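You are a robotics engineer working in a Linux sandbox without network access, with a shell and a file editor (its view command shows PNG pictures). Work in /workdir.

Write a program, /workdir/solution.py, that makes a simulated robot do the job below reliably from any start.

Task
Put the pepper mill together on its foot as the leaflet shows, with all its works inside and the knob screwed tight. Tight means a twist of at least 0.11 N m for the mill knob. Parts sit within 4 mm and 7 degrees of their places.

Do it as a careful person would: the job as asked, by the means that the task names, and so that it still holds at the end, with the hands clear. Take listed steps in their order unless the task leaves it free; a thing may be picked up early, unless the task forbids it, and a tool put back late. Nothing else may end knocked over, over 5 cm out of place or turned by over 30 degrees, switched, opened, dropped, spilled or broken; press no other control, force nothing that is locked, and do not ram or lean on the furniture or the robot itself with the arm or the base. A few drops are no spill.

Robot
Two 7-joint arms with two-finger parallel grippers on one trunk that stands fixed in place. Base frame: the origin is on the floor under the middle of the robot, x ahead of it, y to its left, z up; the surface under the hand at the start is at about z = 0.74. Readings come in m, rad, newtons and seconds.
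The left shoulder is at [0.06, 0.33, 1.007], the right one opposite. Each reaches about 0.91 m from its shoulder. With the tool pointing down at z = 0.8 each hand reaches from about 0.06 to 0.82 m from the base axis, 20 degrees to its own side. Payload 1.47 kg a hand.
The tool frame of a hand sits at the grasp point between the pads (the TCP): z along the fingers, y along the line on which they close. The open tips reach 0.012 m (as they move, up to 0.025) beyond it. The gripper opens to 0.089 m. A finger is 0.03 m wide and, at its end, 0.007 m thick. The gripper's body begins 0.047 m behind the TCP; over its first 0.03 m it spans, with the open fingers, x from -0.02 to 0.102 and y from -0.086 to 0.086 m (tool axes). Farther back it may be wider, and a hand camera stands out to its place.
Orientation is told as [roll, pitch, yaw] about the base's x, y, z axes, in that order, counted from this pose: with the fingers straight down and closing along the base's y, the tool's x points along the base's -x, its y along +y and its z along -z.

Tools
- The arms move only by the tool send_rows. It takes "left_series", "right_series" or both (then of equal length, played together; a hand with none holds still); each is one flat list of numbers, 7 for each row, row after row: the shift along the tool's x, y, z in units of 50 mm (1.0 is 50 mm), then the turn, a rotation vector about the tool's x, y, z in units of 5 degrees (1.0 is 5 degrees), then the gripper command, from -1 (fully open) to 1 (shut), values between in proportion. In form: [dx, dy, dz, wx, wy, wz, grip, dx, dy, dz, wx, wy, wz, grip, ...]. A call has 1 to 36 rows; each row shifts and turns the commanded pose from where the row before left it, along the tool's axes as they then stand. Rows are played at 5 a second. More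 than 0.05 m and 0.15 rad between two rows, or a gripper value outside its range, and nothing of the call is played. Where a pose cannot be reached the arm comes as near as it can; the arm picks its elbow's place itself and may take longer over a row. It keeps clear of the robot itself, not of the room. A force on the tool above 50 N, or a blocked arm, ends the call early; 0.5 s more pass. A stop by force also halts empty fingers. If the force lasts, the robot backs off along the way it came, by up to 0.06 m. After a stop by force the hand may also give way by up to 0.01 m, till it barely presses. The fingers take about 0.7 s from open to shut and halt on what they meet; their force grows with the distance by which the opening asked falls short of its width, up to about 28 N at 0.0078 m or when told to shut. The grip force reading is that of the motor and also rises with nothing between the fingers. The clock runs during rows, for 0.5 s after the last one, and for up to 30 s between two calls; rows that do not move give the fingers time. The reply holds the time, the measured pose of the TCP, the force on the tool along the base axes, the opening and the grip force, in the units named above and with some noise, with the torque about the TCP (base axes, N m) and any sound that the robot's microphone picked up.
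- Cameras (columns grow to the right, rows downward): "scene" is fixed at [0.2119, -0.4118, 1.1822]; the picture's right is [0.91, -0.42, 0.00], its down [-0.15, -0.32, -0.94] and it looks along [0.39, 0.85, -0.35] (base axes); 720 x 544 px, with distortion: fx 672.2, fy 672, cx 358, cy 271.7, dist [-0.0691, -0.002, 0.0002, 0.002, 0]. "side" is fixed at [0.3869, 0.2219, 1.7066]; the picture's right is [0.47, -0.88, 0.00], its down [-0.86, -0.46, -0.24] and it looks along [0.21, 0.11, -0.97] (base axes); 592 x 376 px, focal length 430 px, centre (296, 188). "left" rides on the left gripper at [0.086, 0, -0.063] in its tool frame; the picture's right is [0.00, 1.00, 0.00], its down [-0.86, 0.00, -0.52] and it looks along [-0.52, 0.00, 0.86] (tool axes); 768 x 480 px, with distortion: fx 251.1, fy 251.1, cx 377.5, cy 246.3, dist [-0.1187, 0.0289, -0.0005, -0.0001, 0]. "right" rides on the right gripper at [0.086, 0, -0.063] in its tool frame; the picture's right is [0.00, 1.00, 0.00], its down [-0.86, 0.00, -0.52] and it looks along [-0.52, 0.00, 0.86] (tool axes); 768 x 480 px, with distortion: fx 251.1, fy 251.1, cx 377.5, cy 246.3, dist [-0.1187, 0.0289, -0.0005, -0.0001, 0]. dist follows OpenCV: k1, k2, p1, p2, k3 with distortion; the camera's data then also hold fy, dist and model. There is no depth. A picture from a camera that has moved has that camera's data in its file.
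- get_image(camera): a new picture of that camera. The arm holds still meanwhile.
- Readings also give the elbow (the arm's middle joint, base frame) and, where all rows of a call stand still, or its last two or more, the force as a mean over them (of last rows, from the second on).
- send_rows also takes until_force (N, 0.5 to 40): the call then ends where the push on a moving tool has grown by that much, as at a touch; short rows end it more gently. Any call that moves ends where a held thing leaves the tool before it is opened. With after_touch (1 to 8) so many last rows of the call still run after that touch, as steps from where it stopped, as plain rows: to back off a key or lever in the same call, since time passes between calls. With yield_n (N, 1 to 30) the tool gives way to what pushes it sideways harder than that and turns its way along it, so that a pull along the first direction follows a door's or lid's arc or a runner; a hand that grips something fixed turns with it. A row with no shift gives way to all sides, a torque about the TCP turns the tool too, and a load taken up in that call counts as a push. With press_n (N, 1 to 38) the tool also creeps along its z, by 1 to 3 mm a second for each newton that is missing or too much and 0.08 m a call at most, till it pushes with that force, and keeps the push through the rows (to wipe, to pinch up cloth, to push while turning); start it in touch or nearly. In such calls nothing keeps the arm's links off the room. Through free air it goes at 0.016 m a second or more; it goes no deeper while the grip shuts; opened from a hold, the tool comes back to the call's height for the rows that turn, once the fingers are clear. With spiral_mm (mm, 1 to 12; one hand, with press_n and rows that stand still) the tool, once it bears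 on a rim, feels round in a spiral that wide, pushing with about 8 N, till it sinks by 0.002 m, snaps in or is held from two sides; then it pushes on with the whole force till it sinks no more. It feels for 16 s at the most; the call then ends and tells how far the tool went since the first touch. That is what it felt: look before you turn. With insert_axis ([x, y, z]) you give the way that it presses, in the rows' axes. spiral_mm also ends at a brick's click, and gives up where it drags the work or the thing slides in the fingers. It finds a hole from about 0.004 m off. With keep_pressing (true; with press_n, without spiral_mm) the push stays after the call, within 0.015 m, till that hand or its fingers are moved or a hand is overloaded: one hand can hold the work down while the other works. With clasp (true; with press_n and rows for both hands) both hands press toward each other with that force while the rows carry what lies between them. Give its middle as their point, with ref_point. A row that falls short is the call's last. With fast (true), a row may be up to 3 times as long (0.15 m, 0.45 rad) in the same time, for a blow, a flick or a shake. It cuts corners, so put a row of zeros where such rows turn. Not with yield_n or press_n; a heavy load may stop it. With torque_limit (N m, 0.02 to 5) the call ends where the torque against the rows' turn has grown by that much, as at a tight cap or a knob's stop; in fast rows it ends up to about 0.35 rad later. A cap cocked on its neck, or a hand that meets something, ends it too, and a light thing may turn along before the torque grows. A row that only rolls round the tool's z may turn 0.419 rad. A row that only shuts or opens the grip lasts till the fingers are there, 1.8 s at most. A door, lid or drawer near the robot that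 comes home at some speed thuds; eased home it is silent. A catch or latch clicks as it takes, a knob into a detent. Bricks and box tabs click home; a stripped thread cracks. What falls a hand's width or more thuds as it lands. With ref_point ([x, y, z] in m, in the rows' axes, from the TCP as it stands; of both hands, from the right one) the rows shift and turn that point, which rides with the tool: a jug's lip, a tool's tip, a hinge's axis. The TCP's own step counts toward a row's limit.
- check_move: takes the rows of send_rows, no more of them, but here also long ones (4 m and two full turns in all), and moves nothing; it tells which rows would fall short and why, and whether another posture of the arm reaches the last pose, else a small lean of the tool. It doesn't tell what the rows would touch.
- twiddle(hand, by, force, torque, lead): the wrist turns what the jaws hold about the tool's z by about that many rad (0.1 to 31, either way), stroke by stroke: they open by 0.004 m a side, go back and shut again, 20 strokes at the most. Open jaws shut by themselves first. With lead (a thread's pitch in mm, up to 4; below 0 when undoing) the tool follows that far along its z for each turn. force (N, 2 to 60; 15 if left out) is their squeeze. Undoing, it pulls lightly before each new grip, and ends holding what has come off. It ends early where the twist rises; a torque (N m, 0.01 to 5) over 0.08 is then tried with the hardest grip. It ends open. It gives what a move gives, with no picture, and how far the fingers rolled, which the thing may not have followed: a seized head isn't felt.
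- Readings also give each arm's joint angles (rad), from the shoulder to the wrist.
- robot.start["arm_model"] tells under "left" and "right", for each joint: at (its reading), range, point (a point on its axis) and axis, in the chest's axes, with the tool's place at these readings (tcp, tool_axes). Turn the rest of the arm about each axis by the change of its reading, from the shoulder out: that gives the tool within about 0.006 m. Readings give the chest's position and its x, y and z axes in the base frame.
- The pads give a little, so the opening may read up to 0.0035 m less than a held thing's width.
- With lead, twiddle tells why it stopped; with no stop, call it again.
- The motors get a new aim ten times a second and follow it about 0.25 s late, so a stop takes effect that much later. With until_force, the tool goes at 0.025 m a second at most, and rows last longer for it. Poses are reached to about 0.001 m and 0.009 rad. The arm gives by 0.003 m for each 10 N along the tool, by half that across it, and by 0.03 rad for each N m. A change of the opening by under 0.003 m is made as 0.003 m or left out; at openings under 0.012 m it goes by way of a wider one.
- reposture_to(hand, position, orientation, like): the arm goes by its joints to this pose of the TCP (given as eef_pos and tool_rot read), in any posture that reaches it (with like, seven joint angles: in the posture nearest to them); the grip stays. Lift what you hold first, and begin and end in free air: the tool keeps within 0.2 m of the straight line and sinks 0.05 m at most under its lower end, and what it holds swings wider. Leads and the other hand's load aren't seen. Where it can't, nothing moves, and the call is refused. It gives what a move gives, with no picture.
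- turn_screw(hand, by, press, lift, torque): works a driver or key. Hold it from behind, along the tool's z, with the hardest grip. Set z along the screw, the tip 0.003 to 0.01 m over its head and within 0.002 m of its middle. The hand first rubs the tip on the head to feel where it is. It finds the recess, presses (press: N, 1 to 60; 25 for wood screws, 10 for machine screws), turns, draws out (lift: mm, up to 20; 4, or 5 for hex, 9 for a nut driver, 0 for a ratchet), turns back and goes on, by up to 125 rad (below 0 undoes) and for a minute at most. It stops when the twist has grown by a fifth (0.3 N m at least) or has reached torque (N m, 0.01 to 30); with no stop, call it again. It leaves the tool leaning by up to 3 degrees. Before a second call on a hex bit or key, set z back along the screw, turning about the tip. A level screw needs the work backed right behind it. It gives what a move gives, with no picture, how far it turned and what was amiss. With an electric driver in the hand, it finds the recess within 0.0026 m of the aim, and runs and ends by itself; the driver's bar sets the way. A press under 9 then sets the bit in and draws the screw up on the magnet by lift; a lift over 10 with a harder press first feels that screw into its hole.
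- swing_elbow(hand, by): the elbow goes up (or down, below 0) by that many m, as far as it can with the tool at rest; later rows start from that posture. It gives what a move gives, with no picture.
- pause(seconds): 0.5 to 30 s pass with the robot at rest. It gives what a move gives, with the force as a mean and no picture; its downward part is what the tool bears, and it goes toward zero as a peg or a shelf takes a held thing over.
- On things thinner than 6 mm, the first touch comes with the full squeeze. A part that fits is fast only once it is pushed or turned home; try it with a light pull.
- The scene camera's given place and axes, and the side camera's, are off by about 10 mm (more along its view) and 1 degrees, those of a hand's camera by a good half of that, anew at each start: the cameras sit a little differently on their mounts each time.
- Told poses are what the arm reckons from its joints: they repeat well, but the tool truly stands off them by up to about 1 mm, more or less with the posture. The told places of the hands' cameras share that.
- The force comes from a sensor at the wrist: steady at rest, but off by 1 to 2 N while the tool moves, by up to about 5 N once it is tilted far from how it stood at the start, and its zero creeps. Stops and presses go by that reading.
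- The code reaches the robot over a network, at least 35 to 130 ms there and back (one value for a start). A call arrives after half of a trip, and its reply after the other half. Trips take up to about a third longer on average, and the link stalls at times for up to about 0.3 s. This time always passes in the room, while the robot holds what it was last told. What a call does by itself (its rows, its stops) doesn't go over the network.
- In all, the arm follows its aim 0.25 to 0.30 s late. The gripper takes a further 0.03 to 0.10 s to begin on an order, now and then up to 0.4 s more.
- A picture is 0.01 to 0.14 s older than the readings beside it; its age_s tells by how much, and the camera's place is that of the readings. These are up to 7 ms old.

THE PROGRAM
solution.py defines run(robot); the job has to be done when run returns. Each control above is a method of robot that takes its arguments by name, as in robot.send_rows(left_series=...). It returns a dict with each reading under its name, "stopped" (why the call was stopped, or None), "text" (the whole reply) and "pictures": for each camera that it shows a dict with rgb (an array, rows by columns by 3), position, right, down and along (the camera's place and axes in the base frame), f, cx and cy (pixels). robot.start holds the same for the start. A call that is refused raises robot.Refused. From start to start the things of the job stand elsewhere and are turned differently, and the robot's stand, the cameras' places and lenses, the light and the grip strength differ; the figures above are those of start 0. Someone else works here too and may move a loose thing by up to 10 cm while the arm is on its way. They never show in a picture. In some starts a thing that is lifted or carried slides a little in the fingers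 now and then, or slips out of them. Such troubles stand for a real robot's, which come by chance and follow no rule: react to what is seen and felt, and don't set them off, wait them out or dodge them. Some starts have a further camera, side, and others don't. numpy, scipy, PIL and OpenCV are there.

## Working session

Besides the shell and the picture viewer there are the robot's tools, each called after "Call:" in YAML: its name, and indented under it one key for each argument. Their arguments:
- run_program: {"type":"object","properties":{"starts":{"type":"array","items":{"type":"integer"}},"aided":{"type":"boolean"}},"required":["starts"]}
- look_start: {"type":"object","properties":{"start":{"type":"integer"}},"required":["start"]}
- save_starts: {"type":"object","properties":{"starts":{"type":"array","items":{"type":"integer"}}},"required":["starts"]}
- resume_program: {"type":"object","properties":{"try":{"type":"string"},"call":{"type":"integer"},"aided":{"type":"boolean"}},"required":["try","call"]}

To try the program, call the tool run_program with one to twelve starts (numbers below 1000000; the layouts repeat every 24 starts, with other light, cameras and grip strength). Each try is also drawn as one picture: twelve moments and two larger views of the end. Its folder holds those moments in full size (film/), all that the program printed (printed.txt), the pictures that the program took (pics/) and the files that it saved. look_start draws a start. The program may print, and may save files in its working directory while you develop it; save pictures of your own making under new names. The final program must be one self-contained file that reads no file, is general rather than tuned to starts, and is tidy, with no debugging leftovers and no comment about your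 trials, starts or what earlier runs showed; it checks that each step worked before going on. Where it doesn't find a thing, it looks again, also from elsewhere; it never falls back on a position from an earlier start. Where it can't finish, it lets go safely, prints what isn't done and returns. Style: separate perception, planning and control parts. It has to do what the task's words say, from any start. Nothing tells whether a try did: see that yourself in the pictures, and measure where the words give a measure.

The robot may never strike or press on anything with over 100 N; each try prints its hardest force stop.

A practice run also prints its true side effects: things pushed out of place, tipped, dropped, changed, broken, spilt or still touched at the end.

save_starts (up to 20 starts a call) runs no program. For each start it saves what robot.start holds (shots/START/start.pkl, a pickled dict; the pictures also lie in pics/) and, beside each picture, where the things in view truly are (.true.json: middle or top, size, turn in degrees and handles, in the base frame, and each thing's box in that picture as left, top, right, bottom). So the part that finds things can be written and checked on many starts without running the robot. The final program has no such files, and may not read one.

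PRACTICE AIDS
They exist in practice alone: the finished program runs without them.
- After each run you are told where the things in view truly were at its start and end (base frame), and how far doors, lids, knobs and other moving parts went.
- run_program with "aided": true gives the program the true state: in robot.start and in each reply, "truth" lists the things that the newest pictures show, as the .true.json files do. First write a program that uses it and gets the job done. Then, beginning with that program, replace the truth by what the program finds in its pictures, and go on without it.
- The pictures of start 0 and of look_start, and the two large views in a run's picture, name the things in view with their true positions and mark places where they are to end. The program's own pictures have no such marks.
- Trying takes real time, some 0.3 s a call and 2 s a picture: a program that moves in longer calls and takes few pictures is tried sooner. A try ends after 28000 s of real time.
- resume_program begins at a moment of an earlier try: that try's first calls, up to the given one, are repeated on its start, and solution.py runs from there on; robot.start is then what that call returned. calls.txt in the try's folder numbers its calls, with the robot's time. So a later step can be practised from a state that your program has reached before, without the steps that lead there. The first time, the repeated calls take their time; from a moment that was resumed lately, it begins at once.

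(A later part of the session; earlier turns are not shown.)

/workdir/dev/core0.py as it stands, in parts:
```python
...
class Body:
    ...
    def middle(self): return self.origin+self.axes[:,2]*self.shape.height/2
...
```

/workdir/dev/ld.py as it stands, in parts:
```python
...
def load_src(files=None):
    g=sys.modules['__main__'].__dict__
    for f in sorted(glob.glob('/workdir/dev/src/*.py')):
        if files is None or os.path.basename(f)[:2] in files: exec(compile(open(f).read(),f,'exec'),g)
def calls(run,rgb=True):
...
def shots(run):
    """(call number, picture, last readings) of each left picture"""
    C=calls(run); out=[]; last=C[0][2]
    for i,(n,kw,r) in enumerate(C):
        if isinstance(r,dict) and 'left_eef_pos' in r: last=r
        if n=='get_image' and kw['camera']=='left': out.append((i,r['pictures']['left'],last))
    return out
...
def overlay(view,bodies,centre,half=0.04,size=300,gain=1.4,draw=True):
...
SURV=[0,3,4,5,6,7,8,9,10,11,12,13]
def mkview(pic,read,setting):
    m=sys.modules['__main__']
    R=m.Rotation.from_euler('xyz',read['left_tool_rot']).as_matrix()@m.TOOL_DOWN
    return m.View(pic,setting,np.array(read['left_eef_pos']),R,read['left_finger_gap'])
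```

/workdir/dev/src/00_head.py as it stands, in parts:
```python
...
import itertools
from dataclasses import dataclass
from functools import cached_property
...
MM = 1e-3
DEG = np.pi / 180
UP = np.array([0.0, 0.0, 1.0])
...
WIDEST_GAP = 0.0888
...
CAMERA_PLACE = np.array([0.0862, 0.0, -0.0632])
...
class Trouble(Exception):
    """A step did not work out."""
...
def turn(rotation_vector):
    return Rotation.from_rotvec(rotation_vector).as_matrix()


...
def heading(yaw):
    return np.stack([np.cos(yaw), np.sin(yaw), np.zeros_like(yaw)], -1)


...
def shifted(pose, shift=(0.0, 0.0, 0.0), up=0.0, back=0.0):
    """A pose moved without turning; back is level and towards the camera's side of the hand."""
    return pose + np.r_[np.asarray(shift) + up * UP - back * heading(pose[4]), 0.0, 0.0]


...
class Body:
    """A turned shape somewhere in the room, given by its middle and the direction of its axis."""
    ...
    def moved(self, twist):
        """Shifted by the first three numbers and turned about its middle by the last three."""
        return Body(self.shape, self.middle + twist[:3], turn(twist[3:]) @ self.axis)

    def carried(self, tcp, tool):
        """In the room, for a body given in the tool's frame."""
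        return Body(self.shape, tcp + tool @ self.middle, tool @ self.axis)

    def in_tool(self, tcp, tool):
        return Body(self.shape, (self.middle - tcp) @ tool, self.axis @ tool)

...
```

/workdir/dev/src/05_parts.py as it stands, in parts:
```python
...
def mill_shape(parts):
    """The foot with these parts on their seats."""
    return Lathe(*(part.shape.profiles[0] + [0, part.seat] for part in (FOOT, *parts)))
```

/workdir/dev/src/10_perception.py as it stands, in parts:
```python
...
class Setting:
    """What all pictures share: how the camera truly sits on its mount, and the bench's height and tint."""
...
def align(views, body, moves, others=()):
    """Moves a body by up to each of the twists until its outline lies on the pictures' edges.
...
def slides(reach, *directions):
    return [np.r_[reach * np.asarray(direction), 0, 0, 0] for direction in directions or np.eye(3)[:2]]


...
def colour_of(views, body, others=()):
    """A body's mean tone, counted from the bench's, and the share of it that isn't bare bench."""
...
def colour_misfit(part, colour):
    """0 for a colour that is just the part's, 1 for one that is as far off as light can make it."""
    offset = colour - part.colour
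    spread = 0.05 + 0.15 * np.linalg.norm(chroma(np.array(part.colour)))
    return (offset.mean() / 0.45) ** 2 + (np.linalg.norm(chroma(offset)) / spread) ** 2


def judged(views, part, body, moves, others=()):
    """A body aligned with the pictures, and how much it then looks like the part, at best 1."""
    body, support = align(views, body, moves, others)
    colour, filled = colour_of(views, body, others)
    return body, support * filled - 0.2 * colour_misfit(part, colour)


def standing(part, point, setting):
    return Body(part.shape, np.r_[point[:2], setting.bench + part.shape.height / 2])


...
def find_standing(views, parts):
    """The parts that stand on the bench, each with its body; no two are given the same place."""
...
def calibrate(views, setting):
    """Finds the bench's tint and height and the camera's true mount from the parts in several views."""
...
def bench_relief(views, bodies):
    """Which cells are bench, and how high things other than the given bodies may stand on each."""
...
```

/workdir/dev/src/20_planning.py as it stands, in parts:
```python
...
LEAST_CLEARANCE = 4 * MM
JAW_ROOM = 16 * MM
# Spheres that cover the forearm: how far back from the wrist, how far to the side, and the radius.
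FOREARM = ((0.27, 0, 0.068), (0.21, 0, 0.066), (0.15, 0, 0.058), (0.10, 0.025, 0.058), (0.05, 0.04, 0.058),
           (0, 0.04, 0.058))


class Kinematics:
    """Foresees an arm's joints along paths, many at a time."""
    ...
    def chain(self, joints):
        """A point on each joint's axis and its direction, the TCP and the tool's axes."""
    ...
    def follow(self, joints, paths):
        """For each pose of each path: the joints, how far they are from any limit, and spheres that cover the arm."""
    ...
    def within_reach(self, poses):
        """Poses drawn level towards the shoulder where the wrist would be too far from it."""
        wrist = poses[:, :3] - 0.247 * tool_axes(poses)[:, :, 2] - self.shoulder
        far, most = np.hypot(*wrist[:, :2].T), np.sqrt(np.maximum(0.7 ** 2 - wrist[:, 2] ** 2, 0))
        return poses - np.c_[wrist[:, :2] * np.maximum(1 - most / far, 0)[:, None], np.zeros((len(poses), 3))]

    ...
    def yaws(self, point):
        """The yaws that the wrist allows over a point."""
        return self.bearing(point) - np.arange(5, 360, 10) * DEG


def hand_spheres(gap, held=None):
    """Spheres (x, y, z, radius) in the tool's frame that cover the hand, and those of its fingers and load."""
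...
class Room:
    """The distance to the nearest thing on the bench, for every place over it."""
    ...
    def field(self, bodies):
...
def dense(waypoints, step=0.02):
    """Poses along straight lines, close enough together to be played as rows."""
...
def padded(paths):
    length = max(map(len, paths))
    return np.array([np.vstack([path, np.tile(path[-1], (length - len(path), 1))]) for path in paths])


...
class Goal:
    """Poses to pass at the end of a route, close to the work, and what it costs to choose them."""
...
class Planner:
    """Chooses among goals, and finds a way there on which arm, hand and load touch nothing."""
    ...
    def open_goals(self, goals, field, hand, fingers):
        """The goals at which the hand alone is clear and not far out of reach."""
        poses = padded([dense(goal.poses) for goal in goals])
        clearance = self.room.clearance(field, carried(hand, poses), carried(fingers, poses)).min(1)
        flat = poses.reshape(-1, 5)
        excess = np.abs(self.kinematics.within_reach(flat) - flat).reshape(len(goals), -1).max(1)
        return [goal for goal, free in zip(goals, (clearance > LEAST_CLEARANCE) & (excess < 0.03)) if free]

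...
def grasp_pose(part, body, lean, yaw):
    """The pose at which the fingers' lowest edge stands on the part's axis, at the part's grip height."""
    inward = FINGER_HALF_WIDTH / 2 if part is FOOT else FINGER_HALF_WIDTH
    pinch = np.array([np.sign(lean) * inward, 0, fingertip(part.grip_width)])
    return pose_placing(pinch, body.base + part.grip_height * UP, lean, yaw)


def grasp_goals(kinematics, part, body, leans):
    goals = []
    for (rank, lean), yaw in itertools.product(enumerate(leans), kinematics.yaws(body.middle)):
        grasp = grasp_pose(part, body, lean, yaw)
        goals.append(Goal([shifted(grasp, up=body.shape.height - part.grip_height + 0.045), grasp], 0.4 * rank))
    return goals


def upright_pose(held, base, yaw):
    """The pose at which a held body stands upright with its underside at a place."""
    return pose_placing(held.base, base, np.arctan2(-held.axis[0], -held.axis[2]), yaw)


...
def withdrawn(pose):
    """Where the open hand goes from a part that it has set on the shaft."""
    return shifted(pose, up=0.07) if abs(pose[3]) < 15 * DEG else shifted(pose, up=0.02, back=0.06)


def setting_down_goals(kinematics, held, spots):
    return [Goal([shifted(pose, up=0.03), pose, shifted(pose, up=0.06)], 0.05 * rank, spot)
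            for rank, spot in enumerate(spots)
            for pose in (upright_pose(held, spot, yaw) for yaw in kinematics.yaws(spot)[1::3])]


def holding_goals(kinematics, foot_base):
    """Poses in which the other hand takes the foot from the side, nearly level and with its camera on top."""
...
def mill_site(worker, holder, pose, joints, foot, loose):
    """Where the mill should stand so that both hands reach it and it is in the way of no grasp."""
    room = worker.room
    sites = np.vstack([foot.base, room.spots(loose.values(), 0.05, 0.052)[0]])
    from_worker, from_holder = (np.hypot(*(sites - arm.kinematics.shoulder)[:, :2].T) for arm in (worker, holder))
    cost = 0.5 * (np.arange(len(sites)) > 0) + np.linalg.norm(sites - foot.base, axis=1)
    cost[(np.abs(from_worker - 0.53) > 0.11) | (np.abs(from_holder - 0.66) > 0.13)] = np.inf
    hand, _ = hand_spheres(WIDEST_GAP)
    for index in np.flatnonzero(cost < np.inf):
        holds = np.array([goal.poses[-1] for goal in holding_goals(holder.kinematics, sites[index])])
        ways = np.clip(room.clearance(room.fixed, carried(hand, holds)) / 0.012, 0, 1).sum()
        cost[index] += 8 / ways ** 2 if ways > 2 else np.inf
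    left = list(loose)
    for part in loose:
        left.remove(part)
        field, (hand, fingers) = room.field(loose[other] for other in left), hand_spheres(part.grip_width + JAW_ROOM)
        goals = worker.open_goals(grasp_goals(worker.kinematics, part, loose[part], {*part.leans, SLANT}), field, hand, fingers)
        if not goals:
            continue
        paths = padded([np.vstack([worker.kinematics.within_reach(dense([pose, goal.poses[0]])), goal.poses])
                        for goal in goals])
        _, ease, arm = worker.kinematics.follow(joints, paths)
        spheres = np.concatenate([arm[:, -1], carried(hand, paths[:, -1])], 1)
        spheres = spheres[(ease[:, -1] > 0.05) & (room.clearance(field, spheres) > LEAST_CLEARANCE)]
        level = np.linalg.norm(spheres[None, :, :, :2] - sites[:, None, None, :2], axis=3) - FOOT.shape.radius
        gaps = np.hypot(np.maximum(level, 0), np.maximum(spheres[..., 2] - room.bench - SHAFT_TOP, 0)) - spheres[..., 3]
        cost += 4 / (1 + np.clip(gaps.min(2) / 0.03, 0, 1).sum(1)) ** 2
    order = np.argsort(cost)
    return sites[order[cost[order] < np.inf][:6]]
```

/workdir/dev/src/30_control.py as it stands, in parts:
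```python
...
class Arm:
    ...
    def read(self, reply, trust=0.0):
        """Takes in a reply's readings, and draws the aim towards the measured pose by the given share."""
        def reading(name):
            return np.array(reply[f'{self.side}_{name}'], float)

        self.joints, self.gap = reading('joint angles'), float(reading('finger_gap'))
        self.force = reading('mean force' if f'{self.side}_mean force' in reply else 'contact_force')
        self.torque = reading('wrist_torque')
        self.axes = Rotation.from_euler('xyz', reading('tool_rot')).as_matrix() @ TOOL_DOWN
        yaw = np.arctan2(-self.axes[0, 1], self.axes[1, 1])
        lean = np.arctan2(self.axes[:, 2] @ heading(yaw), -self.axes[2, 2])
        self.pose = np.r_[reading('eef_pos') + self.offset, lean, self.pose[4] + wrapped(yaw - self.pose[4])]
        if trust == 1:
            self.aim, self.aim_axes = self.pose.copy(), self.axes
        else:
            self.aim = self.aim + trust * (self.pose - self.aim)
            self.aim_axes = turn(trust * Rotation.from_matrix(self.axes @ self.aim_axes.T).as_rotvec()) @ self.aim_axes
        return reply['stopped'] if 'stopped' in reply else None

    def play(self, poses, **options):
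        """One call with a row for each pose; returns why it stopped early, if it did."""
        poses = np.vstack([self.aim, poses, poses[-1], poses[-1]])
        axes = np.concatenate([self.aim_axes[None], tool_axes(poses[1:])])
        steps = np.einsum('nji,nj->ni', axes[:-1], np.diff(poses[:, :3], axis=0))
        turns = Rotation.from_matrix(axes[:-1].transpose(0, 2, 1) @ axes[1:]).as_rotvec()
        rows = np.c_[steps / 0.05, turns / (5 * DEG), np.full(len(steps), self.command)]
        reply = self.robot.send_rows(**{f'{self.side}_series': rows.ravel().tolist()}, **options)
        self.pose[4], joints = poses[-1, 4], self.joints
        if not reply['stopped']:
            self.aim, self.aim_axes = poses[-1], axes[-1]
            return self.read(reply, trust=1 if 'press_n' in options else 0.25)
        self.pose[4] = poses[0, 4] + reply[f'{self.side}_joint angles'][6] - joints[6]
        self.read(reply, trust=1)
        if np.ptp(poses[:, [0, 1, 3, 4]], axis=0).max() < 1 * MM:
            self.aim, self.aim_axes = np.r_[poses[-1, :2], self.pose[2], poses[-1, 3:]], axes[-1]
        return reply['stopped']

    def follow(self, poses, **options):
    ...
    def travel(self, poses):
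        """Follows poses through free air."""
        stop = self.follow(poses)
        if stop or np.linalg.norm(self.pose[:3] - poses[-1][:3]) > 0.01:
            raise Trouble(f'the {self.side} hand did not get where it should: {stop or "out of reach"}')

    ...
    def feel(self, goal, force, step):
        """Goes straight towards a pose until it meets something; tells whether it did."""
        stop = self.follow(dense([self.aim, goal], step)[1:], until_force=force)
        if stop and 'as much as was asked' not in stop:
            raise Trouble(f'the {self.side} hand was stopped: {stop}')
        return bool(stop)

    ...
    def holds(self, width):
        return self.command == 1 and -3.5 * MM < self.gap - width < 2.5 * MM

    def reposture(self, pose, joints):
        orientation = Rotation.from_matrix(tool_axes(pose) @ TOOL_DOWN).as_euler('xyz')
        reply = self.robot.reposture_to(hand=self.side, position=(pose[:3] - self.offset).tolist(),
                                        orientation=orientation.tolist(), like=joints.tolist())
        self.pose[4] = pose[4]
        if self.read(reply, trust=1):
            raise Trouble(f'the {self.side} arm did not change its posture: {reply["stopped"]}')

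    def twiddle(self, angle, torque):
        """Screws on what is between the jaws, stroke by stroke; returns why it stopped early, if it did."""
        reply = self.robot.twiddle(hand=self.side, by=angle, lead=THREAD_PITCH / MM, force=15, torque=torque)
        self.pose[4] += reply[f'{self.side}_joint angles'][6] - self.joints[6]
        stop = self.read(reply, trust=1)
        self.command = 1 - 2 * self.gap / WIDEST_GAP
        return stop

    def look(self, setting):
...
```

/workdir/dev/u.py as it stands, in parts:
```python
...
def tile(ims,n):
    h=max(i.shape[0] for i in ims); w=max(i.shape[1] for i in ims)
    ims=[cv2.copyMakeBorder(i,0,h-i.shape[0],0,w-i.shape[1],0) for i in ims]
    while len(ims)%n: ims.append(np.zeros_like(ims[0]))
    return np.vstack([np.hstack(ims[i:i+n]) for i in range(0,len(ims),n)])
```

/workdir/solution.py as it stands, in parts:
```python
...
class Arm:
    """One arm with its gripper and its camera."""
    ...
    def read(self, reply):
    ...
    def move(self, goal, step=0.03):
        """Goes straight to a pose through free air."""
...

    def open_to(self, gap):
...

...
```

```bash
cd /workdir; cat > dev/src/15_scene.py <<'E'


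class Scene:
    """Where the parts are believed to be. The body under FOOT is the mill as far as it is built."""

    def __init__(self):
        self.setting, self.fitted, self.bodies = Setting(), [], {}

    @property
    def foot_base(self):
        return self.bodies[FOOT].base

    def others(self, *parts):
        return [body for part, body in self.bodies.items() if part not in parts]

    def mill_at(self, base):
        shape = mill_shape(self.fitted)
        return Body(shape, base + shape.height / 2 * UP)

    def figure(self, part):
        """What to look for: a mill that has parts on it is of no one colour."""
        return replace(FOOT, shape=mill_shape(self.fitted), colour=None) if part is FOOT and self.fitted else part

    def add_to_mill(self, part):
        self.fitted.append(part)
        self.bodies[FOOT] = self.mill_at(self.foot_base)

    def find_all(self, views, held=None):
        """Finds anew all that should stand on the bench, and returns the parts that it misses."""
        if self.setting.tint is None:
            calibrate(views, self.setting)
        wanted = {self.figure(part): part for part in PARTS if part not in (*self.fitted, held)}
        self.bodies = {wanted[figure]: body for figure, body in find_standing(views, list(wanted)).items()}
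        return [part for part in wanted.values() if part not in self.bodies]

    def locate(self, part, views, reach, hiding=()):
        """Measures a part again, near to where it should be."""
        body, likeness = judged(views, self.figure(part), self.bodies[part], slides(reach),
                                [*self.others(part), *hiding])
        if likeness < 0.2:
            raise Trouble(f'the {part.name} is not where it was')
        self.bodies[part] = body
        return body
E
cat > dev/src/40_job.py <<'E'


# ======================================================================================
# The job
# ======================================================================================

HELPER_PARK = np.array([0.33, -0.35, 1.05, 0, -30 * DEG])
HELPER_READY = np.array([0.52, -0.25, 1.02, -55 * DEG, -140 * DEG])
SURVEY = np.array([(0.64, 0.48, 1, 0, -30), (0.62, 0.42, 1, 25, -90), (0.63, 0.05, 1, 0, -70),
                   (0.62, 0.05, 1, -20, -160), (0.63, 0.28, 1, -20, -180), (0.61, 0.50, 1, -20, -200),
                   (0.62, 0.18, 1, 15, -270)]) * [1, 1, 1, DEG, DEG]


class Job:
    def __init__(self, robot):
        self.hand, self.helper = Arm(robot, 'left'), Arm(robot, 'right')
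        self.kinematics, self.helper_kinematics = (Kinematics(robot.start, side) for side in ('left', 'right'))
        self.scene, self.room = Scene(), None
        self.part, self.load = None, None  # what the hand holds, and its body in the tool's frame

    def look(self):
        return self.hand.look(self.scene.setting)

    def plan(self, goals, work=(), gap=None, without=()):
        return Planner(self.kinematics, self.room).plan(
            self.hand.aim, [self.hand.joints], goals, self.scene.others(*work, *without),
            [self.scene.bodies[part] for part in work], gap or self.hand.gap, self.load)

    def rise(self):
        """Lifts the hand over everything on the bench."""
        start = self.hand.aim
        if start[2] < SURVEY[0, 2] - 0.01:
            self.hand.travel(self.kinematics.within_reach(dense([start, np.r_[start[:2], SURVEY[0, 2], start[3:]]])[1:]))

    def survey(self):
        self.rise()
        views = []
        for pose in SURVEY:
            self.hand.move(pose, step=0.03)
            views.append(self.look())
        missing = self.scene.find_all(views, self.part)
        self.room = Room(self.scene.setting.bench, *bench_relief(views, self.scene.others()))
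        if missing:
            raise Trouble('not found: ' + ', '.join(part.name for part in missing))

    def grasp_plan(self, part, leans, without=()):
        goals = grasp_goals(self.kinematics, part, self.scene.bodies[part], leans)
        return self.plan(goals, [part], part.grip_width + JAW_ROOM, without)

    def take(self, part, plan):
        hand, (over, grasp) = self.hand, plan.goal.poses
        hand.open_to(part.grip_width + JAW_ROOM)
        hand.travel(plan.route)
        views = [self.look()]
        grasp = grasp_pose(part, self.scene.locate(part, views, 5 * MM), *grasp[3:])
        hand.move(np.r_[grasp[:2], over[2:]])
        if hand.feel(grasp, force=8, step=5 * MM):
            if hand.pose[2] > grasp[2] + 3 * MM:
                raise Trouble(f'the hand met something on its way down to the {part.name}')
            hand.move(shifted(hand.aim, up=1.5 * MM))
        views.append(self.look())
        body = self.scene.locate(part, views, 3 * MM)
        hand.open_to(0)
        if not hand.holds(part.grip_width):
            hand.open_to(part.grip_width + JAW_ROOM)
            raise Trouble(f'what was between the fingers was not as wide as the {part.name}')
        view = self.look()
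        body = body.moved(np.r_[hand.axes[:, 1] * ((hand.pose[:3] - body.middle) @ hand.axes[:, 1]), 0, 0, 0])
        body, _ = align([view], body, slides(2 * MM, hand.axes[:, 1]))
        del self.scene.bodies[part]
        self.part, self.load = part, body.in_tool(view.tcp, view.tool)
        hand.move(shifted(hand.aim, up=0.03), step=0.01)

    def let_go(self):
        self.hand.open_to(self.hand.gap + JAW_ROOM)
        self.part, self.load = None, None

    def set_down(self, spots):
        hand, part = self.hand, self.part
        plan = self.plan(setting_down_goals(self.kinematics, self.load, spots))
        if not plan:
            raise Trouble(f'there is no place to put the {part.name} down')
        hand.travel(plan.route)
        _, down, away = plan.goal.poses
        hand.feel(shifted(down, up=8 * MM), force=3, step=5 * MM) or hand.feel(shifted(down, up=-4 * MM), force=3, step=MM)
        self.scene.bodies[part] = standing(self.scene.figure(part), plan.goal.detail, self.scene.setting)
        self.let_go()
        hand.move(away)

    def site_mill(self):
        planners = (Planner(kinematics, self.room) for kinematics in (self.kinematics, self.helper_kinematics))
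        loose = {part: self.scene.bodies[part] for part in PARTS[1:] if part in self.scene.bodies}
        sites = mill_site(*planners, self.hand.aim, self.hand.joints, self.scene.bodies[FOOT], loose)
        if len(sites) and not np.allclose(sites[0], self.scene.foot_base):
            self.fetch(FOOT)
            self.set_down(sites)

    def fetch(self, part):
        """Takes a part the way it is needed, first setting it or its neighbours elsewhere if that is not possible."""
        for _ in range(4):
            plan = self.grasp_plan(part, part.leans)
            if plan:
                return self.take(part, plan)
            self.make_way(part)
        raise Trouble(f'the hand cannot get at the {part.name}')

    def make_way(self, part):
        bodies = self.scene.bodies
        near = sorted((other for other in bodies if other not in (part, FOOT)),
                      key=lambda other: np.linalg.norm(bodies[other].middle - bodies[part].middle))[:4]
        blockers = (other for other in near if self.grasp_plan(part, ANY_LEAN, without=[other]))
        for mover in itertools.chain([part] * (part is not FOOT), blockers, near):
            plan = self.grasp_plan(mover, ANY_LEAN)
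            if plan:
                spots = resting_places(Planner(self.kinematics, self.room), mover, self.scene.others(mover), bodies[part])
                self.take(mover, plan)
                return self.set_down(spots)
        raise Trouble(f'the hand cannot get at the {part.name}')

    def bring_over_shaft(self, goals):
        plan = self.plan(goals(self.kinematics, self.part, self.load, self.scene.foot_base), [FOOT])
        if not plan:
            raise Trouble(f'the {self.part.name} cannot be brought over the shaft')
        self.hand.travel(plan.route)
        view = self.look()
        self.scene.locate(FOOT, [view], 5 * MM, [self.load.carried(view.tcp, view.tool)])
        return plan.goal.poses[0][4]

    def underside(self):
        return self.load.carried(self.hand.pose[:3], self.hand.axes).base[2] - self.scene.setting.bench

    def lower_to_seat(self, yaw):
        hand, part = self.hand, self.part
        centre, height, lowest, offsets = self.scene.foot_base, SHAFT_TOP + 4 * MM, np.inf, list(PROBES)
        hand.move(upright_pose(self.load, centre + (SHAFT_TOP + 0.02) * UP, yaw))
        while offsets:
            point = centre + offsets.pop(0)
            hand.move(upright_pose(self.load, point + height * UP, yaw), step=5 * MM)
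            catch = part.seat + 6 * MM
            (hand.feel(upright_pose(self.load, point + max(height - 0.02, catch) * UP, yaw), force=6, step=MM)
             or hand.feel(upright_pose(self.load, point + catch * UP, yaw), force=5, step=3 * MM)
             or hand.feel(upright_pose(self.load, point + (part.seat - 5 * MM) * UP, yaw), force=3, step=MM))
            reached = self.underside()
            if reached < part.seat + 2.5 * MM:
                return
            if reached < lowest - 3 * MM:
                centre, offsets = point, list(PROBES[1:])
            lowest, height = min(lowest, reached), reached + 3 * MM
            hand.move(shifted(hand.aim, up=3 * MM))
        raise Trouble(f'the {part.name} does not go down to its seat')

    def fit(self, part):
        self.fetch(part)
        self.lower_to_seat(self.bring_over_shaft(threading_goals))
        self.let_go()
        self.hand.move(withdrawn(self.hand.aim))
        self.scene.add_to_mill(part)
        self.scene.locate(FOOT, [self.look()], 4 * MM)

    def start_knob(self):
        hand = self.hand
        self.fetch(KNOB)
        yaw = self.bring_over_shaft(knob_goals)
        centre = self.scene.foot_base
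        hand.move(upright_pose(self.load, centre + (SHAFT_TOP + 0.02) * UP, yaw))
        for offset in PROBES:
            hand.move(upright_pose(self.load, centre + offset + (SHAFT_TOP + 4 * MM) * UP, yaw), step=5 * MM)
            hand.feel(shifted(hand.aim, up=-0.01), force=3, step=MM)
            base = self.load.carried(hand.aim[:3], hand.aim_axes).base
            turning = [upright_pose(self.load, base, angle) for angle in np.linspace(yaw, yaw - FIRST_TURN, 34)]
            stop = hand.follow(turning, press_n=3)
            if stop:
                raise Trouble(f'the knob could not be turned: {stop}')
            hand.move(shifted(hand.aim, up=3 * MM), step=MM)
            lifting = hand.force[2]
            hand.move(shifted(hand.aim, up=-2 * MM), step=MM)
            self.let_go()
            hand.move(withdrawn(hand.aim))
            self.scene.add_to_mill(KNOB)
            return

    def hold_foot(self):
        helper, planner = self.helper, Planner(self.helper_kinematics, self.room)
        postures = [joints for joints in self.helper_kinematics.postures(HELPER_READY) if joints[5] > 0]
        plan = planner.plan(HELPER_READY, postures, holding_goals(self.helper_kinematics, self.scene.foot_base),
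                            [], [self.scene.bodies[FOOT]], WIDEST_GAP)
        if not plan:
            raise Trouble('the right hand cannot reach the foot')
        helper.reposture(HELPER_READY, plan.posture)
        helper.travel(plan.route)
        for pose in plan.goal.poses[1:]:
            if helper.feel(pose, force=6, step=5 * MM):
                raise Trouble('the right hand met something on its way to the foot')
        helper.open_to(0)
        return plan.goal.poses

    def tighten_knob(self):
        hand = self.hand
        way_in = self.hold_foot()
        mill = self.scene.locate(FOOT, [self.look()], 4 * MM)
        knob = Body(KNOB.shape, mill.base + (SHAFT_TOP - 2 * MM + KNOB.shape.height / 2) * UP)
        grasp = grasp_pose(KNOB, knob, 0, hand.aim[4])
        hand.move(shifted(grasp, up=0.03))
        hand.feel(grasp, force=6, step=5 * MM)
        for _ in range(4):
            stop = hand.twiddle(31, AIMED_TWIST)
            if stop:
                break
        hand.open_to(KNOB.grip_width + JAW_ROOM)
        hand.move(withdrawn(hand.aim))
        self.helper.open_to(WIDEST_GAP)
        self.helper.move(*way_in[::-1], step=0.01)
        self.look()

    def work(self):
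        self.survey()
        if not self.scene.fitted:
            self.site_mill()
        for part in STACK[len(self.scene.fitted):]:
            self.fit(part)
        self.start_knob()
        self.tighten_knob()


def run(robot):
    job = Job(robot)
    job.helper.move(HELPER_PARK, step=0.03)
    for _ in range(3):
        try:
            return job.work()
        except Trouble as trouble:
            print(trouble)
            if job.part:
                return
E
cat >> dev/src/20_planning.py <<'E'


def knob_goals(kinematics, part, held, foot_base):
    """Like threading, at the yaws from which the wrist has room for the knob's first turn."""
    goals = []
    for yaw in kinematics.yaws(foot_base)[:5]:
        over, on = (upright_pose(held, foot_base + (SHAFT_TOP + rise) * UP, yaw) for rise in (0.025, 0))
        goals.append(Goal([over, on, upright_pose(held, foot_base + SHAFT_TOP * UP, yaw - FIRST_TURN)]))
    return goals


def resting_places(planner, part, bodies, old):
    """Roomy places, away from an old one, from which a part can be taken the way it is needed."""
    spots, space = planner.room.spots(bodies, part.shape.radius + 0.025, part.shape.radius + 0.03)
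    reach, way = (np.hypot(*(spots - point)[:, :2].T) for point in (planner.kinematics.shoulder, old.middle))
    score = np.minimum(space, 0.09) - np.maximum(np.abs(reach - 0.54) - 0.08, 0) - 0.1 * way - (way < 0.08)
    field, (hand, fingers), chosen = planner.room.field(bodies), hand_spheres(part.grip_width + JAW_ROOM), []
    for spot in spots[np.argsort(-score)[:400]]:
        if len(chosen) < 5 and all(np.linalg.norm(spot - other) > 0.03 for other in chosen):
            goals = grasp_goals(planner.kinematics, part, Body(part.shape, spot + part.shape.height / 2 * UP), part.leans)
            if len(planner.open_goals(goals, field, hand, fingers)) >= 6:
                chosen.append(spot)
    return chosen
E
python3 - <<'E'
p='/workdir/dev/src/20_planning.py'; s=open(p).read()
s=s.replace("JAW_ROOM = 16 * MM\n","""JAW_ROOM = 16 * MM
ANY_LEAN = (0, SLANT, 20 * DEG, -20 * DEG, -40 * DEG)
FIRST_TURN = 280 * DEG
# Where to try a part that does not slide on at once, from where it was aimed.
PROBES = np.vstack([np.zeros(3), 2.2 * MM * heading(np.arange(6) * 60 * DEG)])
""")
s=s.replace("""        poses = padded([dense(goal.poses) for goal in goals])
        clearance""","""        if not goals:
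            return []
        poses = padded([dense(goal.poses) for goal in goals])
        clearance""")
open(p,'w').write(s)
p='/workdir/dev/src/00_head.py'; s=open(p).read()
s=s.replace("import dataclass","import dataclass, replace"); open(p,'w').write(s)
p='/workdir/dev/src/10_perception.py'; s=open(p).read()
s=s.replace("""    offset = colour - part.colour
""","""    if part.colour is None:
        return 0.0
    offset = colour - part.colour
""")
open(p,'w').write(s)
E
cat > dev/rec.py <<'E'


# ---- development recorder (not part of the final program) ----
import pickle as _pickle, time as _time, traceback as _tb
_out = None
np.set_printoptions(precision=1, suppress=True, linewidth=170)
def note(*a):
    global _out
    if _out is None: _out = open('out.txt', 'w')
    print(f'[{REC.n}]', *[round(float(x), 2) if isinstance(x, (float, np.floating)) else x for x in a], file=_out, flush=True)
class _Recorder:
    def __init__(s, robot):
        s._robot = robot; s.start = robot.start; s.Refused = robot.Refused; s._f = open('calls.pkl', 'wb'); s.n = 0
        s._dump('start', {}, robot.start)
    def _dump(s, name, kw, r):
        if isinstance(r, dict):
            r = dict(r)
            if r.get('pictures'): r['pictures'] = {c: {k: v for k, v in p.items() if k != 'rgb'} for c, p in r['pictures'].items()}
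        _pickle.dump((name, kw, r), s._f); s._f.flush()
    def __getattr__(s, name):
        fn = getattr(s._robot, name)
        def call(**kw):
            s.n += 1
            try: r = fn(**kw)
            except s.Refused as e:
                s._dump(name, kw, 'REFUSED ' + str(e)); raise
            s._dump(name, kw, r)
            return r
        return call
def _P(p): return np.r_[p[:3] * 1e3, p[3:] / DEG]
def _spy(owner, name, before=None, after=None):
    old = owner[name] if isinstance(owner, dict) else getattr(owner, name)
    def new(*a, **k):
        state = before(*a, **k) if before else None
        r = old(*a, **k)
        if after: after(r, state, *a, **k)
        return r
    owner.__setitem__(name, new) if isinstance(owner, dict) else setattr(owner, name, new)
_last = {}
_spy(globals(), 'judged', after=lambda r, st, *a, **k: _last.update(like=r[1]))
_spy(Scene, 'locate', lambda s, part, *a, **k: s.bodies[part].middle,
     lambda r, old, s, part, *a, **k: note('  locate', part.name, r.middle[:2] * 1e3, 'by', (r.middle - old) * 1e3, 'like', _last['like']))
_spy(Planner, 'plan', after=lambda r, st, s, *a, **k: note('  plan', r and (round(float(r.cost), 1), _P(r.goal.poses[0]), len(r.route))))
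_spy(Arm, 'feel', after=lambda r, st, s, goal, **k: r and note('  felt', s.side, _P(s.pose), 'short', (s.pose[2] - goal[2]) * 1e3, 'F', s.force))
_spy(Arm, 'twiddle', after=lambda r, st, s, *a: note('  twiddle', _P(s.pose), r))
_spy(Job, 'take', lambda s, part, *a: note('take', part.name), lambda r, st, s, *a: note('  load', s.load.middle * 1e3, 'gap', s.hand.gap * 1e3))
_spy(Job, 'underside', after=lambda r, st, s: note('  over seat', (r - s.part.seat) * 1e3))
_spy(Trouble, '__init__', lambda s, *a: note('TROUBLE', *a))
_run = run
def run(robot):
    global REC
    REC = _Recorder(robot); t = _time.process_time()
    try: _run(REC)
    except Exception:
        note(_tb.format_exc()); print('CRASH', _tb.format_exc()[-300:])
    note('cpu', _time.process_time() - t, 'calls', REC.n)
E
cat > dev/build.sh <<'E'
cd /workdir; cat dev/src/*.py > solution.py; [ "$1" = final ] || cat dev/rec.py >> solution.py; python3 -c "import solution"
E
sh dev/build.sh; python3 -m pyflakes solution.py 2>&1 | head
```

```text
python3.13: No module named pyflakes
```

Call:
run_program:
  starts: [0]
  aided: true

```text
start 0: the program ran to its end; ended at 69 s after 35 calls; force stops 0; side effects: none; picture: runs/014_start0/film.png
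truly, at the start (base frame, m): mill foot middle [0.503, 0.34, 0.827], turned -74.0 degrees; ring burr middle [0.756, 0.231, 0.749], turned -83.0 degrees; mill spring middle [0.672, 0.323, 0.748], turned -67.0 degrees; shaft guide middle [0.571, 0.276, 0.744], turned 179.0 degrees; maple band middle [0.747, 0.375, 0.746], turned 28.0 degrees; mill barrel middle [0.542, 0.134, 0.775], turned -126.0 degrees; mill collar middle [0.635, 0.074, 0.748], turned -151.0 degrees; drive disc middle [0.624, 0.305, 0.744], turned -75.0 degrees; mill head middle [0.633, 0.518, 0.759], turned -94.0 degrees; brass spacer middle [0.686, 0.256, 0.744], turned 31.0 degrees; mill knob middle [0.648, 0.187, 0.75], turned 121.0 degrees; cork collar middle [0.58, -0.118, 0.744], turned -90.0 degrees; clamp knob middle [0.555, -0.21, 0.749], turned -90.0 degrees; rim pad middle [0.73, -0.128, 0.744], turned -90.0 degrees; clamp knob middle [0.555, -0.276, 0.749], turned -90.0 degrees; tea light holder middle [0.61, 0.667, 0.749], turned -90.0 degrees
truly, at the end (base frame, m): mill foot middle [0.531, 0.224, 0.827], turned -58.0 degrees; ring burr middle [0.756, 0.231, 0.749], turned -83.0 degrees; mill spring middle [0.672, 0.323, 0.748], turned -67.0 degrees; shaft guide middle [0.571, 0.276, 0.744], turned 179.0 degrees; maple band middle [0.747, 0.375, 0.746], turned 28.0 degrees; mill barrel middle [0.542, 0.134, 0.775], turned -126.0 degrees; mill collar middle [0.635, 0.074, 0.748], turned -151.0 degrees; drive disc middle [0.624, 0.305, 0.744], turned -75.0 degrees; mill head middle [0.633, 0.518, 0.759], turned -94.0 degrees; brass spacer middle [0.686, 0.256, 0.744], turned 31.0 degrees; mill knob middle [0.648, 0.187, 0.75], turned 121.0 degrees; pepper mill leaflet middle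 [0.872, 0.294, 0.887], turned -90.0 degrees; clamp knob middle [0.555, -0.276, 0.749], turned -90.0 degrees; clamp knob middle [0.555, -0.21, 0.749], turned -90.0 degrees
truly, parts that move: gift box inner wall turns from 90 (shut) to 0 (open) degrees: 0 at the start, 0 to 0 on the way, 0 at the end
the ring burr is not where it was
the left hand did not get where it should: out of reach
CRASH all
    try: r = fn(**kw)
             ~~^^^^^^
           ~~~~~~~~~~~~^^
Refused: row 1 steps farther than a row can; nothing moved
```

```bash
cd /workdir; cut -c1-200 runs/014_start0/out.txt | head -30
cat > dev/replay.py <<'E'
"""replay.py RUN : runs the present source on a recorded try; gives REPLAY hooks"""
import sys; sys.path.insert(0,'/workdir/dev')
from ld import *
class End(BaseException): pass
class Fake:
    class Refused(Exception): pass
    def __init__(s,run,until=10**9): s.C=calls(run); s.start=s.C[0][2]; s.n=0; s.until=until
    def __getattr__(s,name):
        def call(**kw):
            s.n+=1
            if s.n>=len(s.C) or s.n>s.until: raise End('end')
            n,k,r=s.C[s.n]
            if n!=name: raise End(f'deviates at {s.n}: {name} for {n}')
            if isinstance(r,str): raise s.Refused(r)
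            return r
        return call
def replay(run,until=10**9,hook=None,own=True):
    """own: with the source of that try"""
    src=open(f'/workdir/runs/{run}/solution.py').read().split('# ---- development recorder')[0] if own else ''.join(open(f).read() for f in sorted(glob.glob('/workdir/dev/src/*.py')))
    g=sys.modules['__main__'].__dict__; exec(compile(src,'sol','exec'),g)
    robot=Fake(run,until); J=[]; V={}
    old=g['Job'].__init__
    def init(s,r): J.append(s); old(s,r)
    g['Job'].__init__=init
    ol=g['Arm'].look
    def look(s,*a): v=ol(s,*a); V[robot.n]=v; v.truth=robot.C[robot.n][2].get('truth'); v.load=J[0].load; v.part=J[0].part; v.bodies=dict(J[0].scene.bodies); return v
    g['Arm'].look=look
    if hook: hook(g,robot)
    try: g['run'](robot)
    except (End,Fake.Refused) as e: print('replay:',e)
    return J[0],V,robot
def save(ims,name,cols=4): cv2.imwrite(f'/workdir/pics/{name}.png',tile(ims,cols))
E
cat dev/u.py; ls runs/014_start0
```

```text
[15]   plan (0.1, array([ 511.9,  332.8,  982.4,   38. , -223.8]), 10)
[15] take foot
[18]   locate foot [503.5 339.4] by [-1.6  0.3  0. ] like 0.61
[21]   locate foot [503.3 339.7] by [-0.2  0.2  0. ] like 0.62
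[24]   load [35.6  0.2 62.8] gap 5.7
[24]   plan (0.1, array([ 539.3,  219.2,  927.3,   37.8, -207.7]), 6)
[27]   felt left [ 540.1  218.8  897.3   37.8 -207.5] short 4.0 F [-0.3  0.2 -0.3]
[29]   plan (0.8, array([ 755.3,  227.4,  830. ,   38. , -313.2]), 29)
[29] take ring burr
[32] TROUBLE the ring burr is not where it was
[34] TROUBLE the left hand did not get where it should: out of reach
[35] Traceback (most recent call last):
  File "solution.py", line 1348, in run
    try: _run(REC)
         ~~~~^^^^^
  File "solution.py", line 1291, in run
    return job.work()
           ~~~~~~~~^^
  File "solution.py", line 1277, in work
    self.survey()
    ~~~~~~~~~~~^^
  File "solution.py", line 1100, in survey
    self.hand.move(pose, step=0.03)
    ~~~~~~~~~~~~~~^^^^^^^^^^^^^^^^^
  File "solution.py", line 1025, in move
    self.travel(dense([self.aim, *waypoints], step)[1:])
    ~~~~~~~~~~~^^^^^^^^^^^^^^^^^^^^^^^^^^^^^^^^^^^^^^^^^
  File "solution.py", line 1020, in travel
    stop = self.follow(poses)
  File "solution.py", line 1013, in follow
import cv2,numpy as np,pickle,glob,json
from scipy.spatial.transform import Rotation as Rot
R0=np.diag([-1.,1.,-1.])
def rpy(r,p,y): return Rot.from_euler('xyz',[r,p,y]).as_matrix()@R0
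def proj(pic,P):
    P=np.asarray(P,float); M=np.array([pic['right'],pic['down'],pic['along']])
    q=(P-np.array(pic['position']))@M.T
    x=q[...,0]/q[...,2]; y=q[...,1]/q[...,2]
    k1,k2,p1,p2,k3=pic.get('dist',[0]*5); r2=x*x+y*y; d=1+r2*(k1+r2*(k2+r2*k3))
    u=x*d+2*p1*x*y+p2*(r2+2*x*x); v=y*d+p1*(r2+2*y*y)+2*p2*x*y
    return np.stack([pic['cx']+pic['f']*u,pic['cy']+pic.get('fy',pic['f'])*v],-1)
def rect(pic,o,a,b,ra,rb,s=4,grid=10,gain=1.3):
    A,B=np.meshgrid(np.arange(ra[0]*s,ra[1]*s)/s,np.arange(rb[0]*s,rb[1]*s)/s)
    P=o+A[...,None]*a*1e-3+B[...,None]*b*1e-3
    uv=proj(pic,P).astype(np.float32)
    im=cv2.remap(pic['rgb'][:,:,::-1].copy(),uv[...,0],uv[...,1],cv2.INTER_CUBIC)
    im=np.clip(im*gain,0,255).astype(np.uint8); ov=im.copy()
    if grid:
      for g in range(-300,300,grid):
        c=(0,0,255) if g%50==0 else (255,200,0)
        if ra[0]<=g<ra[1]: cv2.line(ov,((g-ra[0])*s,0),((g-ra[0])*s,9999),c,1)
        if rb[0]<=g<rb[1]: cv2.line(ov,(0,(g-rb[0])*s),(9999,(g-rb[0])*s),c,1)
      im=cv2.addWeighted(im,.65,ov,.35,0)
      for g in range(-300,300,grid*2):
        if ra[0]<=g<ra[1]: cv2.putText(im,str(g),((g-ra[0])*s,12),0,.4,(0,0,255))
        if rb[0]<=g<rb[1]: cv2.putText(im,str(g),(0,(g-rb[0])*s),0,.4,(0,0,255))
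    return im
def tile(ims,n):
    h=max(i.shape[0] for i in ims); w=max(i.shape[1] for i in ims)
    ims=[cv2.copyMakeBorder(i,0,h-i.shape[0],0,w-i.shape[1],0) for i in ims]
    while len(ims)%n: ims.append(np.zeros_like(ims[0]))
    return np.vstack([np.hstack(ims[i:i+n]) for i in range(0,len(ims),n)])
calls.pkl
calls.txt
film
film.png
out.txt
pics
printed.txt
solution.py
```

```bash
cd /workdir; cat > /tmp/a.py <<'E'
import sys; sys.path.insert(0,'/workdir/dev')
from replay import *
J,V,R=replay('014_start0')
v=V[32]; im=v.rgb[:,:,::-1].copy()
b=v.bodies[STACK[0]]; print(b.middle*1e3, [t['centre'] for t in v.truth if t['name']=='ring burr'])
b2,sup=align([v],b,slides(5*MM)); print(b2.middle*1e3,sup,colour_of([v],b2),colour_misfit(STACK[0],colour_of([v],b2)[0]))
cv2.imwrite('pics/a.png',np.hstack([im,overlay(v,[b2],b.middle,size=480)]))
for n in (31,33,34): print(R.C[n][2]['text'][:900].replace('\n',' | '),'\n')
E
python3 /tmp/a.py
```

```text
the ring burr is not where it was
the left hand did not get where it should: out of reach
replay: REFUSED row 1 steps farther than a row can; nothing moved
[757.54 229.78 747.4 ] [[0.756, 0.231, 0.749]]
[757.81 231.62 747.4 ] 0.5472178536509179 (array([-0.83, -0.85, -0.84]), np.float64(0.6131104390643882)) 0.7648704289963711
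t: 64.1 | left_eef_pos: [0.7544, 0.2274, 0.8295] | left_tool_rot: [0.003, -0.663, 0.816] | left_contact_force: [-0.5, 0.8, -0.9] | left_mean force: [-0.43, 0.79, -0.96] | left_wrist_torque: [-0.06, -0.1, -0.1] | left_finger_gap: 0.0481 | left_gripper_force: 0.0 | left_joint angles: [-0.291, 1.03, 0.939, 1.398, -1.566, 1.251, -1.293] | left_elbow: [0.3279, 0.3661, 1.131] | right_eef_pos: [0.3298, -0.3499, 1.0492] | right_tool_rot: [-0.002, -0.002, -0.524] | right_contact_force: [-0.2, 0.2, -0.1] | right_mean force: [0.01, 0.37, -0.26] | right_wrist_torque: [-0.03, -0.03, 0.0] | right_finger_gap: 0.0888 | right_gripper_force: 0.2 | right_joint angles: [0.044, -0.728, -0.08, 2.417, -0.056, 1.45, -2.627] | right_elbow: [-0.095, -0.3409, 1.2608] | left joints allow a turn about the tool's z of: [1.745, -4.363] | chest position: [-0.0002, 0.0, 1.007] | chest axes: [[1.0, 0.0, 0.0], [0.0, 1.0, 0.0], [0.0, 0.0, 1.0]] 

t: 67.1 | left_eef_pos: [0.7543, 0.2273, 0.9991] | left_tool_rot: [0.003, -0.663, 0.816] | left_contact_force: [0.0, 0.3, -0.8] | left_mean force: [-0.23, 0.53, -0.75] | left_wrist_torque: [0.01, -0.05, -0.03] | left_finger_gap: 0.0481 | left_gripper_force: 0.0 | left_joint angles: [-0.286, 0.831, 1.044, 1.251, -1.372, 1.424, -1.532] | left_elbow: [0.2971, 0.3531, 1.185] | right_eef_pos: [0.3298, -0.3499, 1.0492] | right_tool_rot: [-0.002, -0.002, -0.524] | right_contact_force: [-0.2, 0.2, 0.0] | right_mean force: [-0.07, 0.3, -0.05] | right_wrist_torque: [-0.03, -0.03, 0.0] | right_finger_gap: 0.0888 | right_gripper_force: 0.1 | right_joint angles: [0.044, -0.728, -0.08, 2.417, -0.056, 1.45, -2.627] | right_elbow: [-0.095, -0.3409, 1.2608] | left joints allow a turn about the tool's z of: [1.396, -4.538] | chest position: [-0.0002, 0.0, 1.007] | chest axes: [[1.0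, 0.0, 0.0], [0.0, 1.0, 0.0], [0.0, 0.0, 1.0]] 

t: 69.0 | left_eef_pos: [0.7393, 0.2581, 0.9994] | left_tool_rot: [-0.002, -0.583, 1.424] | left_contact_force: [0.0, 0.7, -1.2] | left_wrist_torque: [0.01, -0.02, -0.02] | left_finger_gap: 0.0481 | left_gripper_force: 0.0 | left_joint angles: [0.225, 1.168, 0.768, 0.283, -1.3, 1.883, -1.445] | left_elbow: [0.3291, 0.2311, 1.0871] | left hand out of reach, approached as far as the arm can: row 5 (row 5: the arm is stretched; short by 0.006 m and 0.122 rad) | right_eef_pos: [0.3297, -0.35, 1.0492] | right_tool_rot: [-0.002, -0.002, -0.524] | right_contact_force: [-0.1, 0.2, -0.2] | right_wrist_torque: [-0.03, -0.02, 0.0] | right_finger_gap: 0.0888 | right_gripper_force: 0.0 | right_joint angles: [0.044, -0.728, -0.08, 2.417, -0.056, 1.45, -2.627] | right_elbow: [-0.0959, -0.341, 1.261] | left joints allow a turn about the tool's z of: [1.571, -4.538] | chest position: [-0.0002, 0.0, 1.007] | chest axes: [[1.0, 0.0, 0.0], [0.0,  
```

View /workdir/pics/a.png

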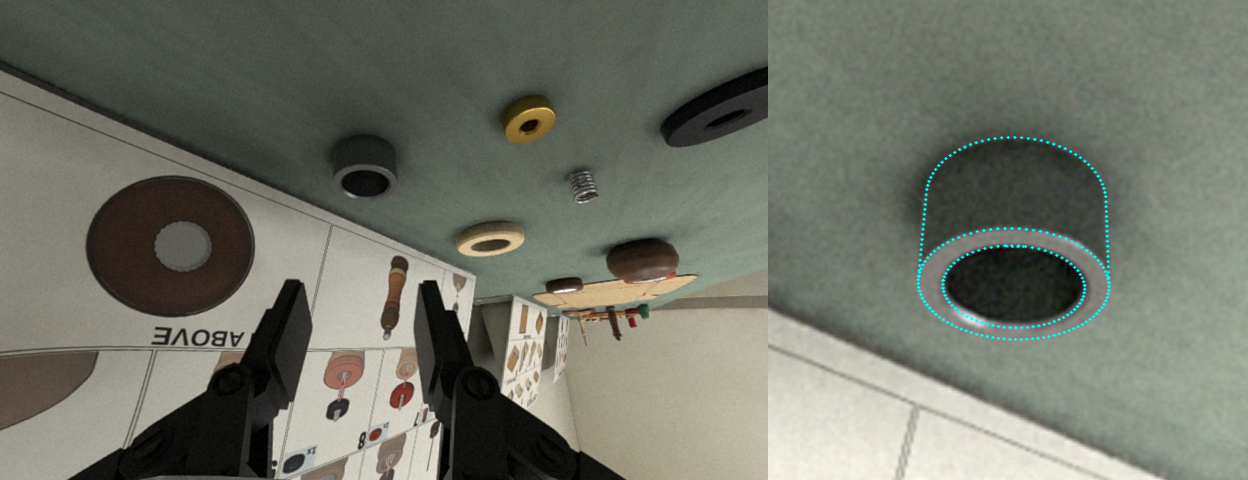

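```bash
cd /workdir; cat > /tmp/a.py <<'E'
import sys; sys.path.insert(0,'/workdir/dev')
from ld import *
load_src(['00','05','10'])
for s in SURV:
    st=Setting(); V=[]
    for i,p,r in shots(f'013_start{s}'):
        V.append(mkview(p,r,st)); off=(p['position']-V[-1].tool@CAMERA_PLACE-V[-1].tcp)
    calibrate(V,st); print(s,'bench %.1f'%(st.bench*1e3),'mount',st.mount[:3]*1e3,st.mount[3:]/DEG,'off',off*1e3)
E
python3 /tmp/a.py
```

```text
0 bench 738.8 mount [7.71 3.95 6.96] [-0.02 -0.1  -0.17] off [0.91 0.1  0.38]
3 bench 739.4 mount [2.04 1.88 5.43] [-0.5  -0.39 -0.23] off [-0.74 -0.7   0.28]
4 bench 740.4 mount [ 4.99 -2.74 -2.87] [ 0.3   0.22 -0.02] off [0.6  0.73 0.18]
5 bench 739.7 mount [ -1.99  -1.2  -13.81] [0.09 0.12 0.1 ] off [-0.12  0.91  0.58]
6 bench 740.0 mount [-2.49 -1.74 -9.19] [ 0.05 -0.36  0.17] off [-0.83 -0.76 -0.12]
7 bench 739.7 mount [-2.65 -0.69  8.95] [-0.16 -0.08  0.35] off [-0.82  0.01  0.28]
8 bench 740.1 mount [-4.41  4.75 -3.49] [-0.72  0.13  0.15] off [-0.14  1.05  0.29]
9 bench 739.9 mount [ 1.16 -0.11 -7.59] [-0.07  0.52  0.1 ] off [ 0.38 -1.17  0.28]
10 bench 739.7 mount [-1.62 -1.5  -8.58] [0.03 0.04 0.35] off [ 0.48 -1.03  0.19]
11 bench 739.6 mount [-0.43 -0.6   8.7 ] [-0.28 -0.06 -0.1 ] off [ 0.13 -1.37 -0.22]
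12 bench 739.7 mount [-4.    1.84 -0.69] [-0.57 -0.75 -0.  ] off [-1.02  0.13  0.28]
13 bench 740.5 mount [ 6.21 -5.88  9.41] [0.39 0.14 0.  ] off [ 1.28 -0.02  0.48]
```

```bash
cd /workdir; python3 - <<'E'
def sub(f,a,b):
    p='/workdir/dev/src/'+f; s=open(p).read(); assert s.count(a)==1,(f,a,s.count(a)); open(p,'w').write(s.replace(a,b))
sub('30_control.py',"""        self.pose[4], joints = poses[-1, 4], self.joints
        if not reply['stopped']:
            self.aim, self.aim_axes = poses[-1], axes[-1]
            return self.read(reply, trust=1 if 'press_n' in options else 0.25)
        self.pose[4] = poses[0, 4] + reply[f'{self.side}_joint angles'][6] - joints[6]
        self.read(reply, trust=1)
        if np.ptp(poses[:, [0, 1, 3, 4]], axis=0).max() < 1 * MM:
            self.aim, self.aim_axes = np.r_[poses[-1, :2], self.pose[2], poses[-1, 3:]], axes[-1]
        return reply['stopped']
""","""        stop = reply['stopped'] or ('out of reach' if 'out of reach' in reply['text'] else None)
        self.pose[4] = (poses[0, 4] + poses[-1, 4]) / 2
        self.aim, self.aim_axes = poses[-1], axes[-1]
        self.read(reply, trust=1 if stop or 'press_n' in options else 0.25)
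        if stop and np.ptp(poses[:, [0, 1, 3, 4]], axis=0).max() < 2 * MM:
            self.aim, self.aim_axes = np.r_[poses[-1, :2], self.pose[2], poses[-1, 3:]], axes[-1]
        return stop
""")
sub('30_control.py',"""        return reply['stopped'] if 'stopped' in reply else None
""","")
sub('30_control.py',"""        if self.read(reply, trust=1):
""","""        self.read(reply, trust=1)
        if reply['stopped']:
""")
sub('30_control.py',"""        stop = self.read(reply, trust=1)
        self.command = 1 - 2 * self.gap / WIDEST_GAP
        return stop
""","""        self.read(reply, trust=1)
        self.command = 1 - 2 * self.gap / WIDEST_GAP
        return reply['stopped']
""")
sub('30_control.py',"""        if stop or np.linalg.norm(self.pose[:3] - poses[-1][:3]) > 0.01:
            raise Trouble(f'the {self.side} hand did not get where it should: {stop or "out of reach"}')""","""        if stop:
            raise Trouble(f'the {self.side} hand did not get where it should: {stop}')""")
sub('40_job.py',"""            self.hand.move(pose, step=0.03)
            views""","""            self.hand.travel(self.kinematics.within_reach(dense([self.hand.aim, pose], step=0.025)[1:]))
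            views""")
sub('15_scene.py','''    def locate(self, part, views, reach, hiding=()):
        """Measures a part again, near to where it should be."""
        body, likeness = judged(views, self.figure(part), self.bodies[part], slides(reach),
                                [*self.others(part), *hiding])
        if likeness < 0.2:
''','''    def locate(self, part, views, moves, hiding=()):
        """Measures a part again, near to where it should be."""
        others = [*self.others(part), *hiding]
        body, support = align(views, self.bodies[part], moves, others)
        if support < 0.25 or colour_misfit(self.figure(part), colour_of(views, body, others)[0]) > 4:
''')
p='/workdir/dev/src/40_job.py'; s=open(p).read()
s=s.replace("views, 5 * MM)","views, slides(5 * MM))").replace("views, 3 * MM)","views, slides(3 * MM) + slides(1.5 * MM, UP))").replace("[view], 5 * MM,","[view], slides(5 * MM),").replace("[self.look()], 4 * MM)","[self.look()], slides(4 * MM))")
open(p,'w').write(s)
p='/workdir/dev/rec.py'; s=open(p).read(); s=s.replace("_spy(globals(), 'judged'","_spy(globals(), 'align'"); open(p,'w').write(s)
E
cat > dev/ed.py <<'E'
def sub(f,a,b):
    p='/workdir/dev/src/'+f if not f.startswith('/') else f; s=open(p).read(); assert s.count(a)==1,(f,a,s.count(a)); open(p,'w').write(s.replace(a,b))
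E
sh dev/build.sh
```

```text
(no output)
```

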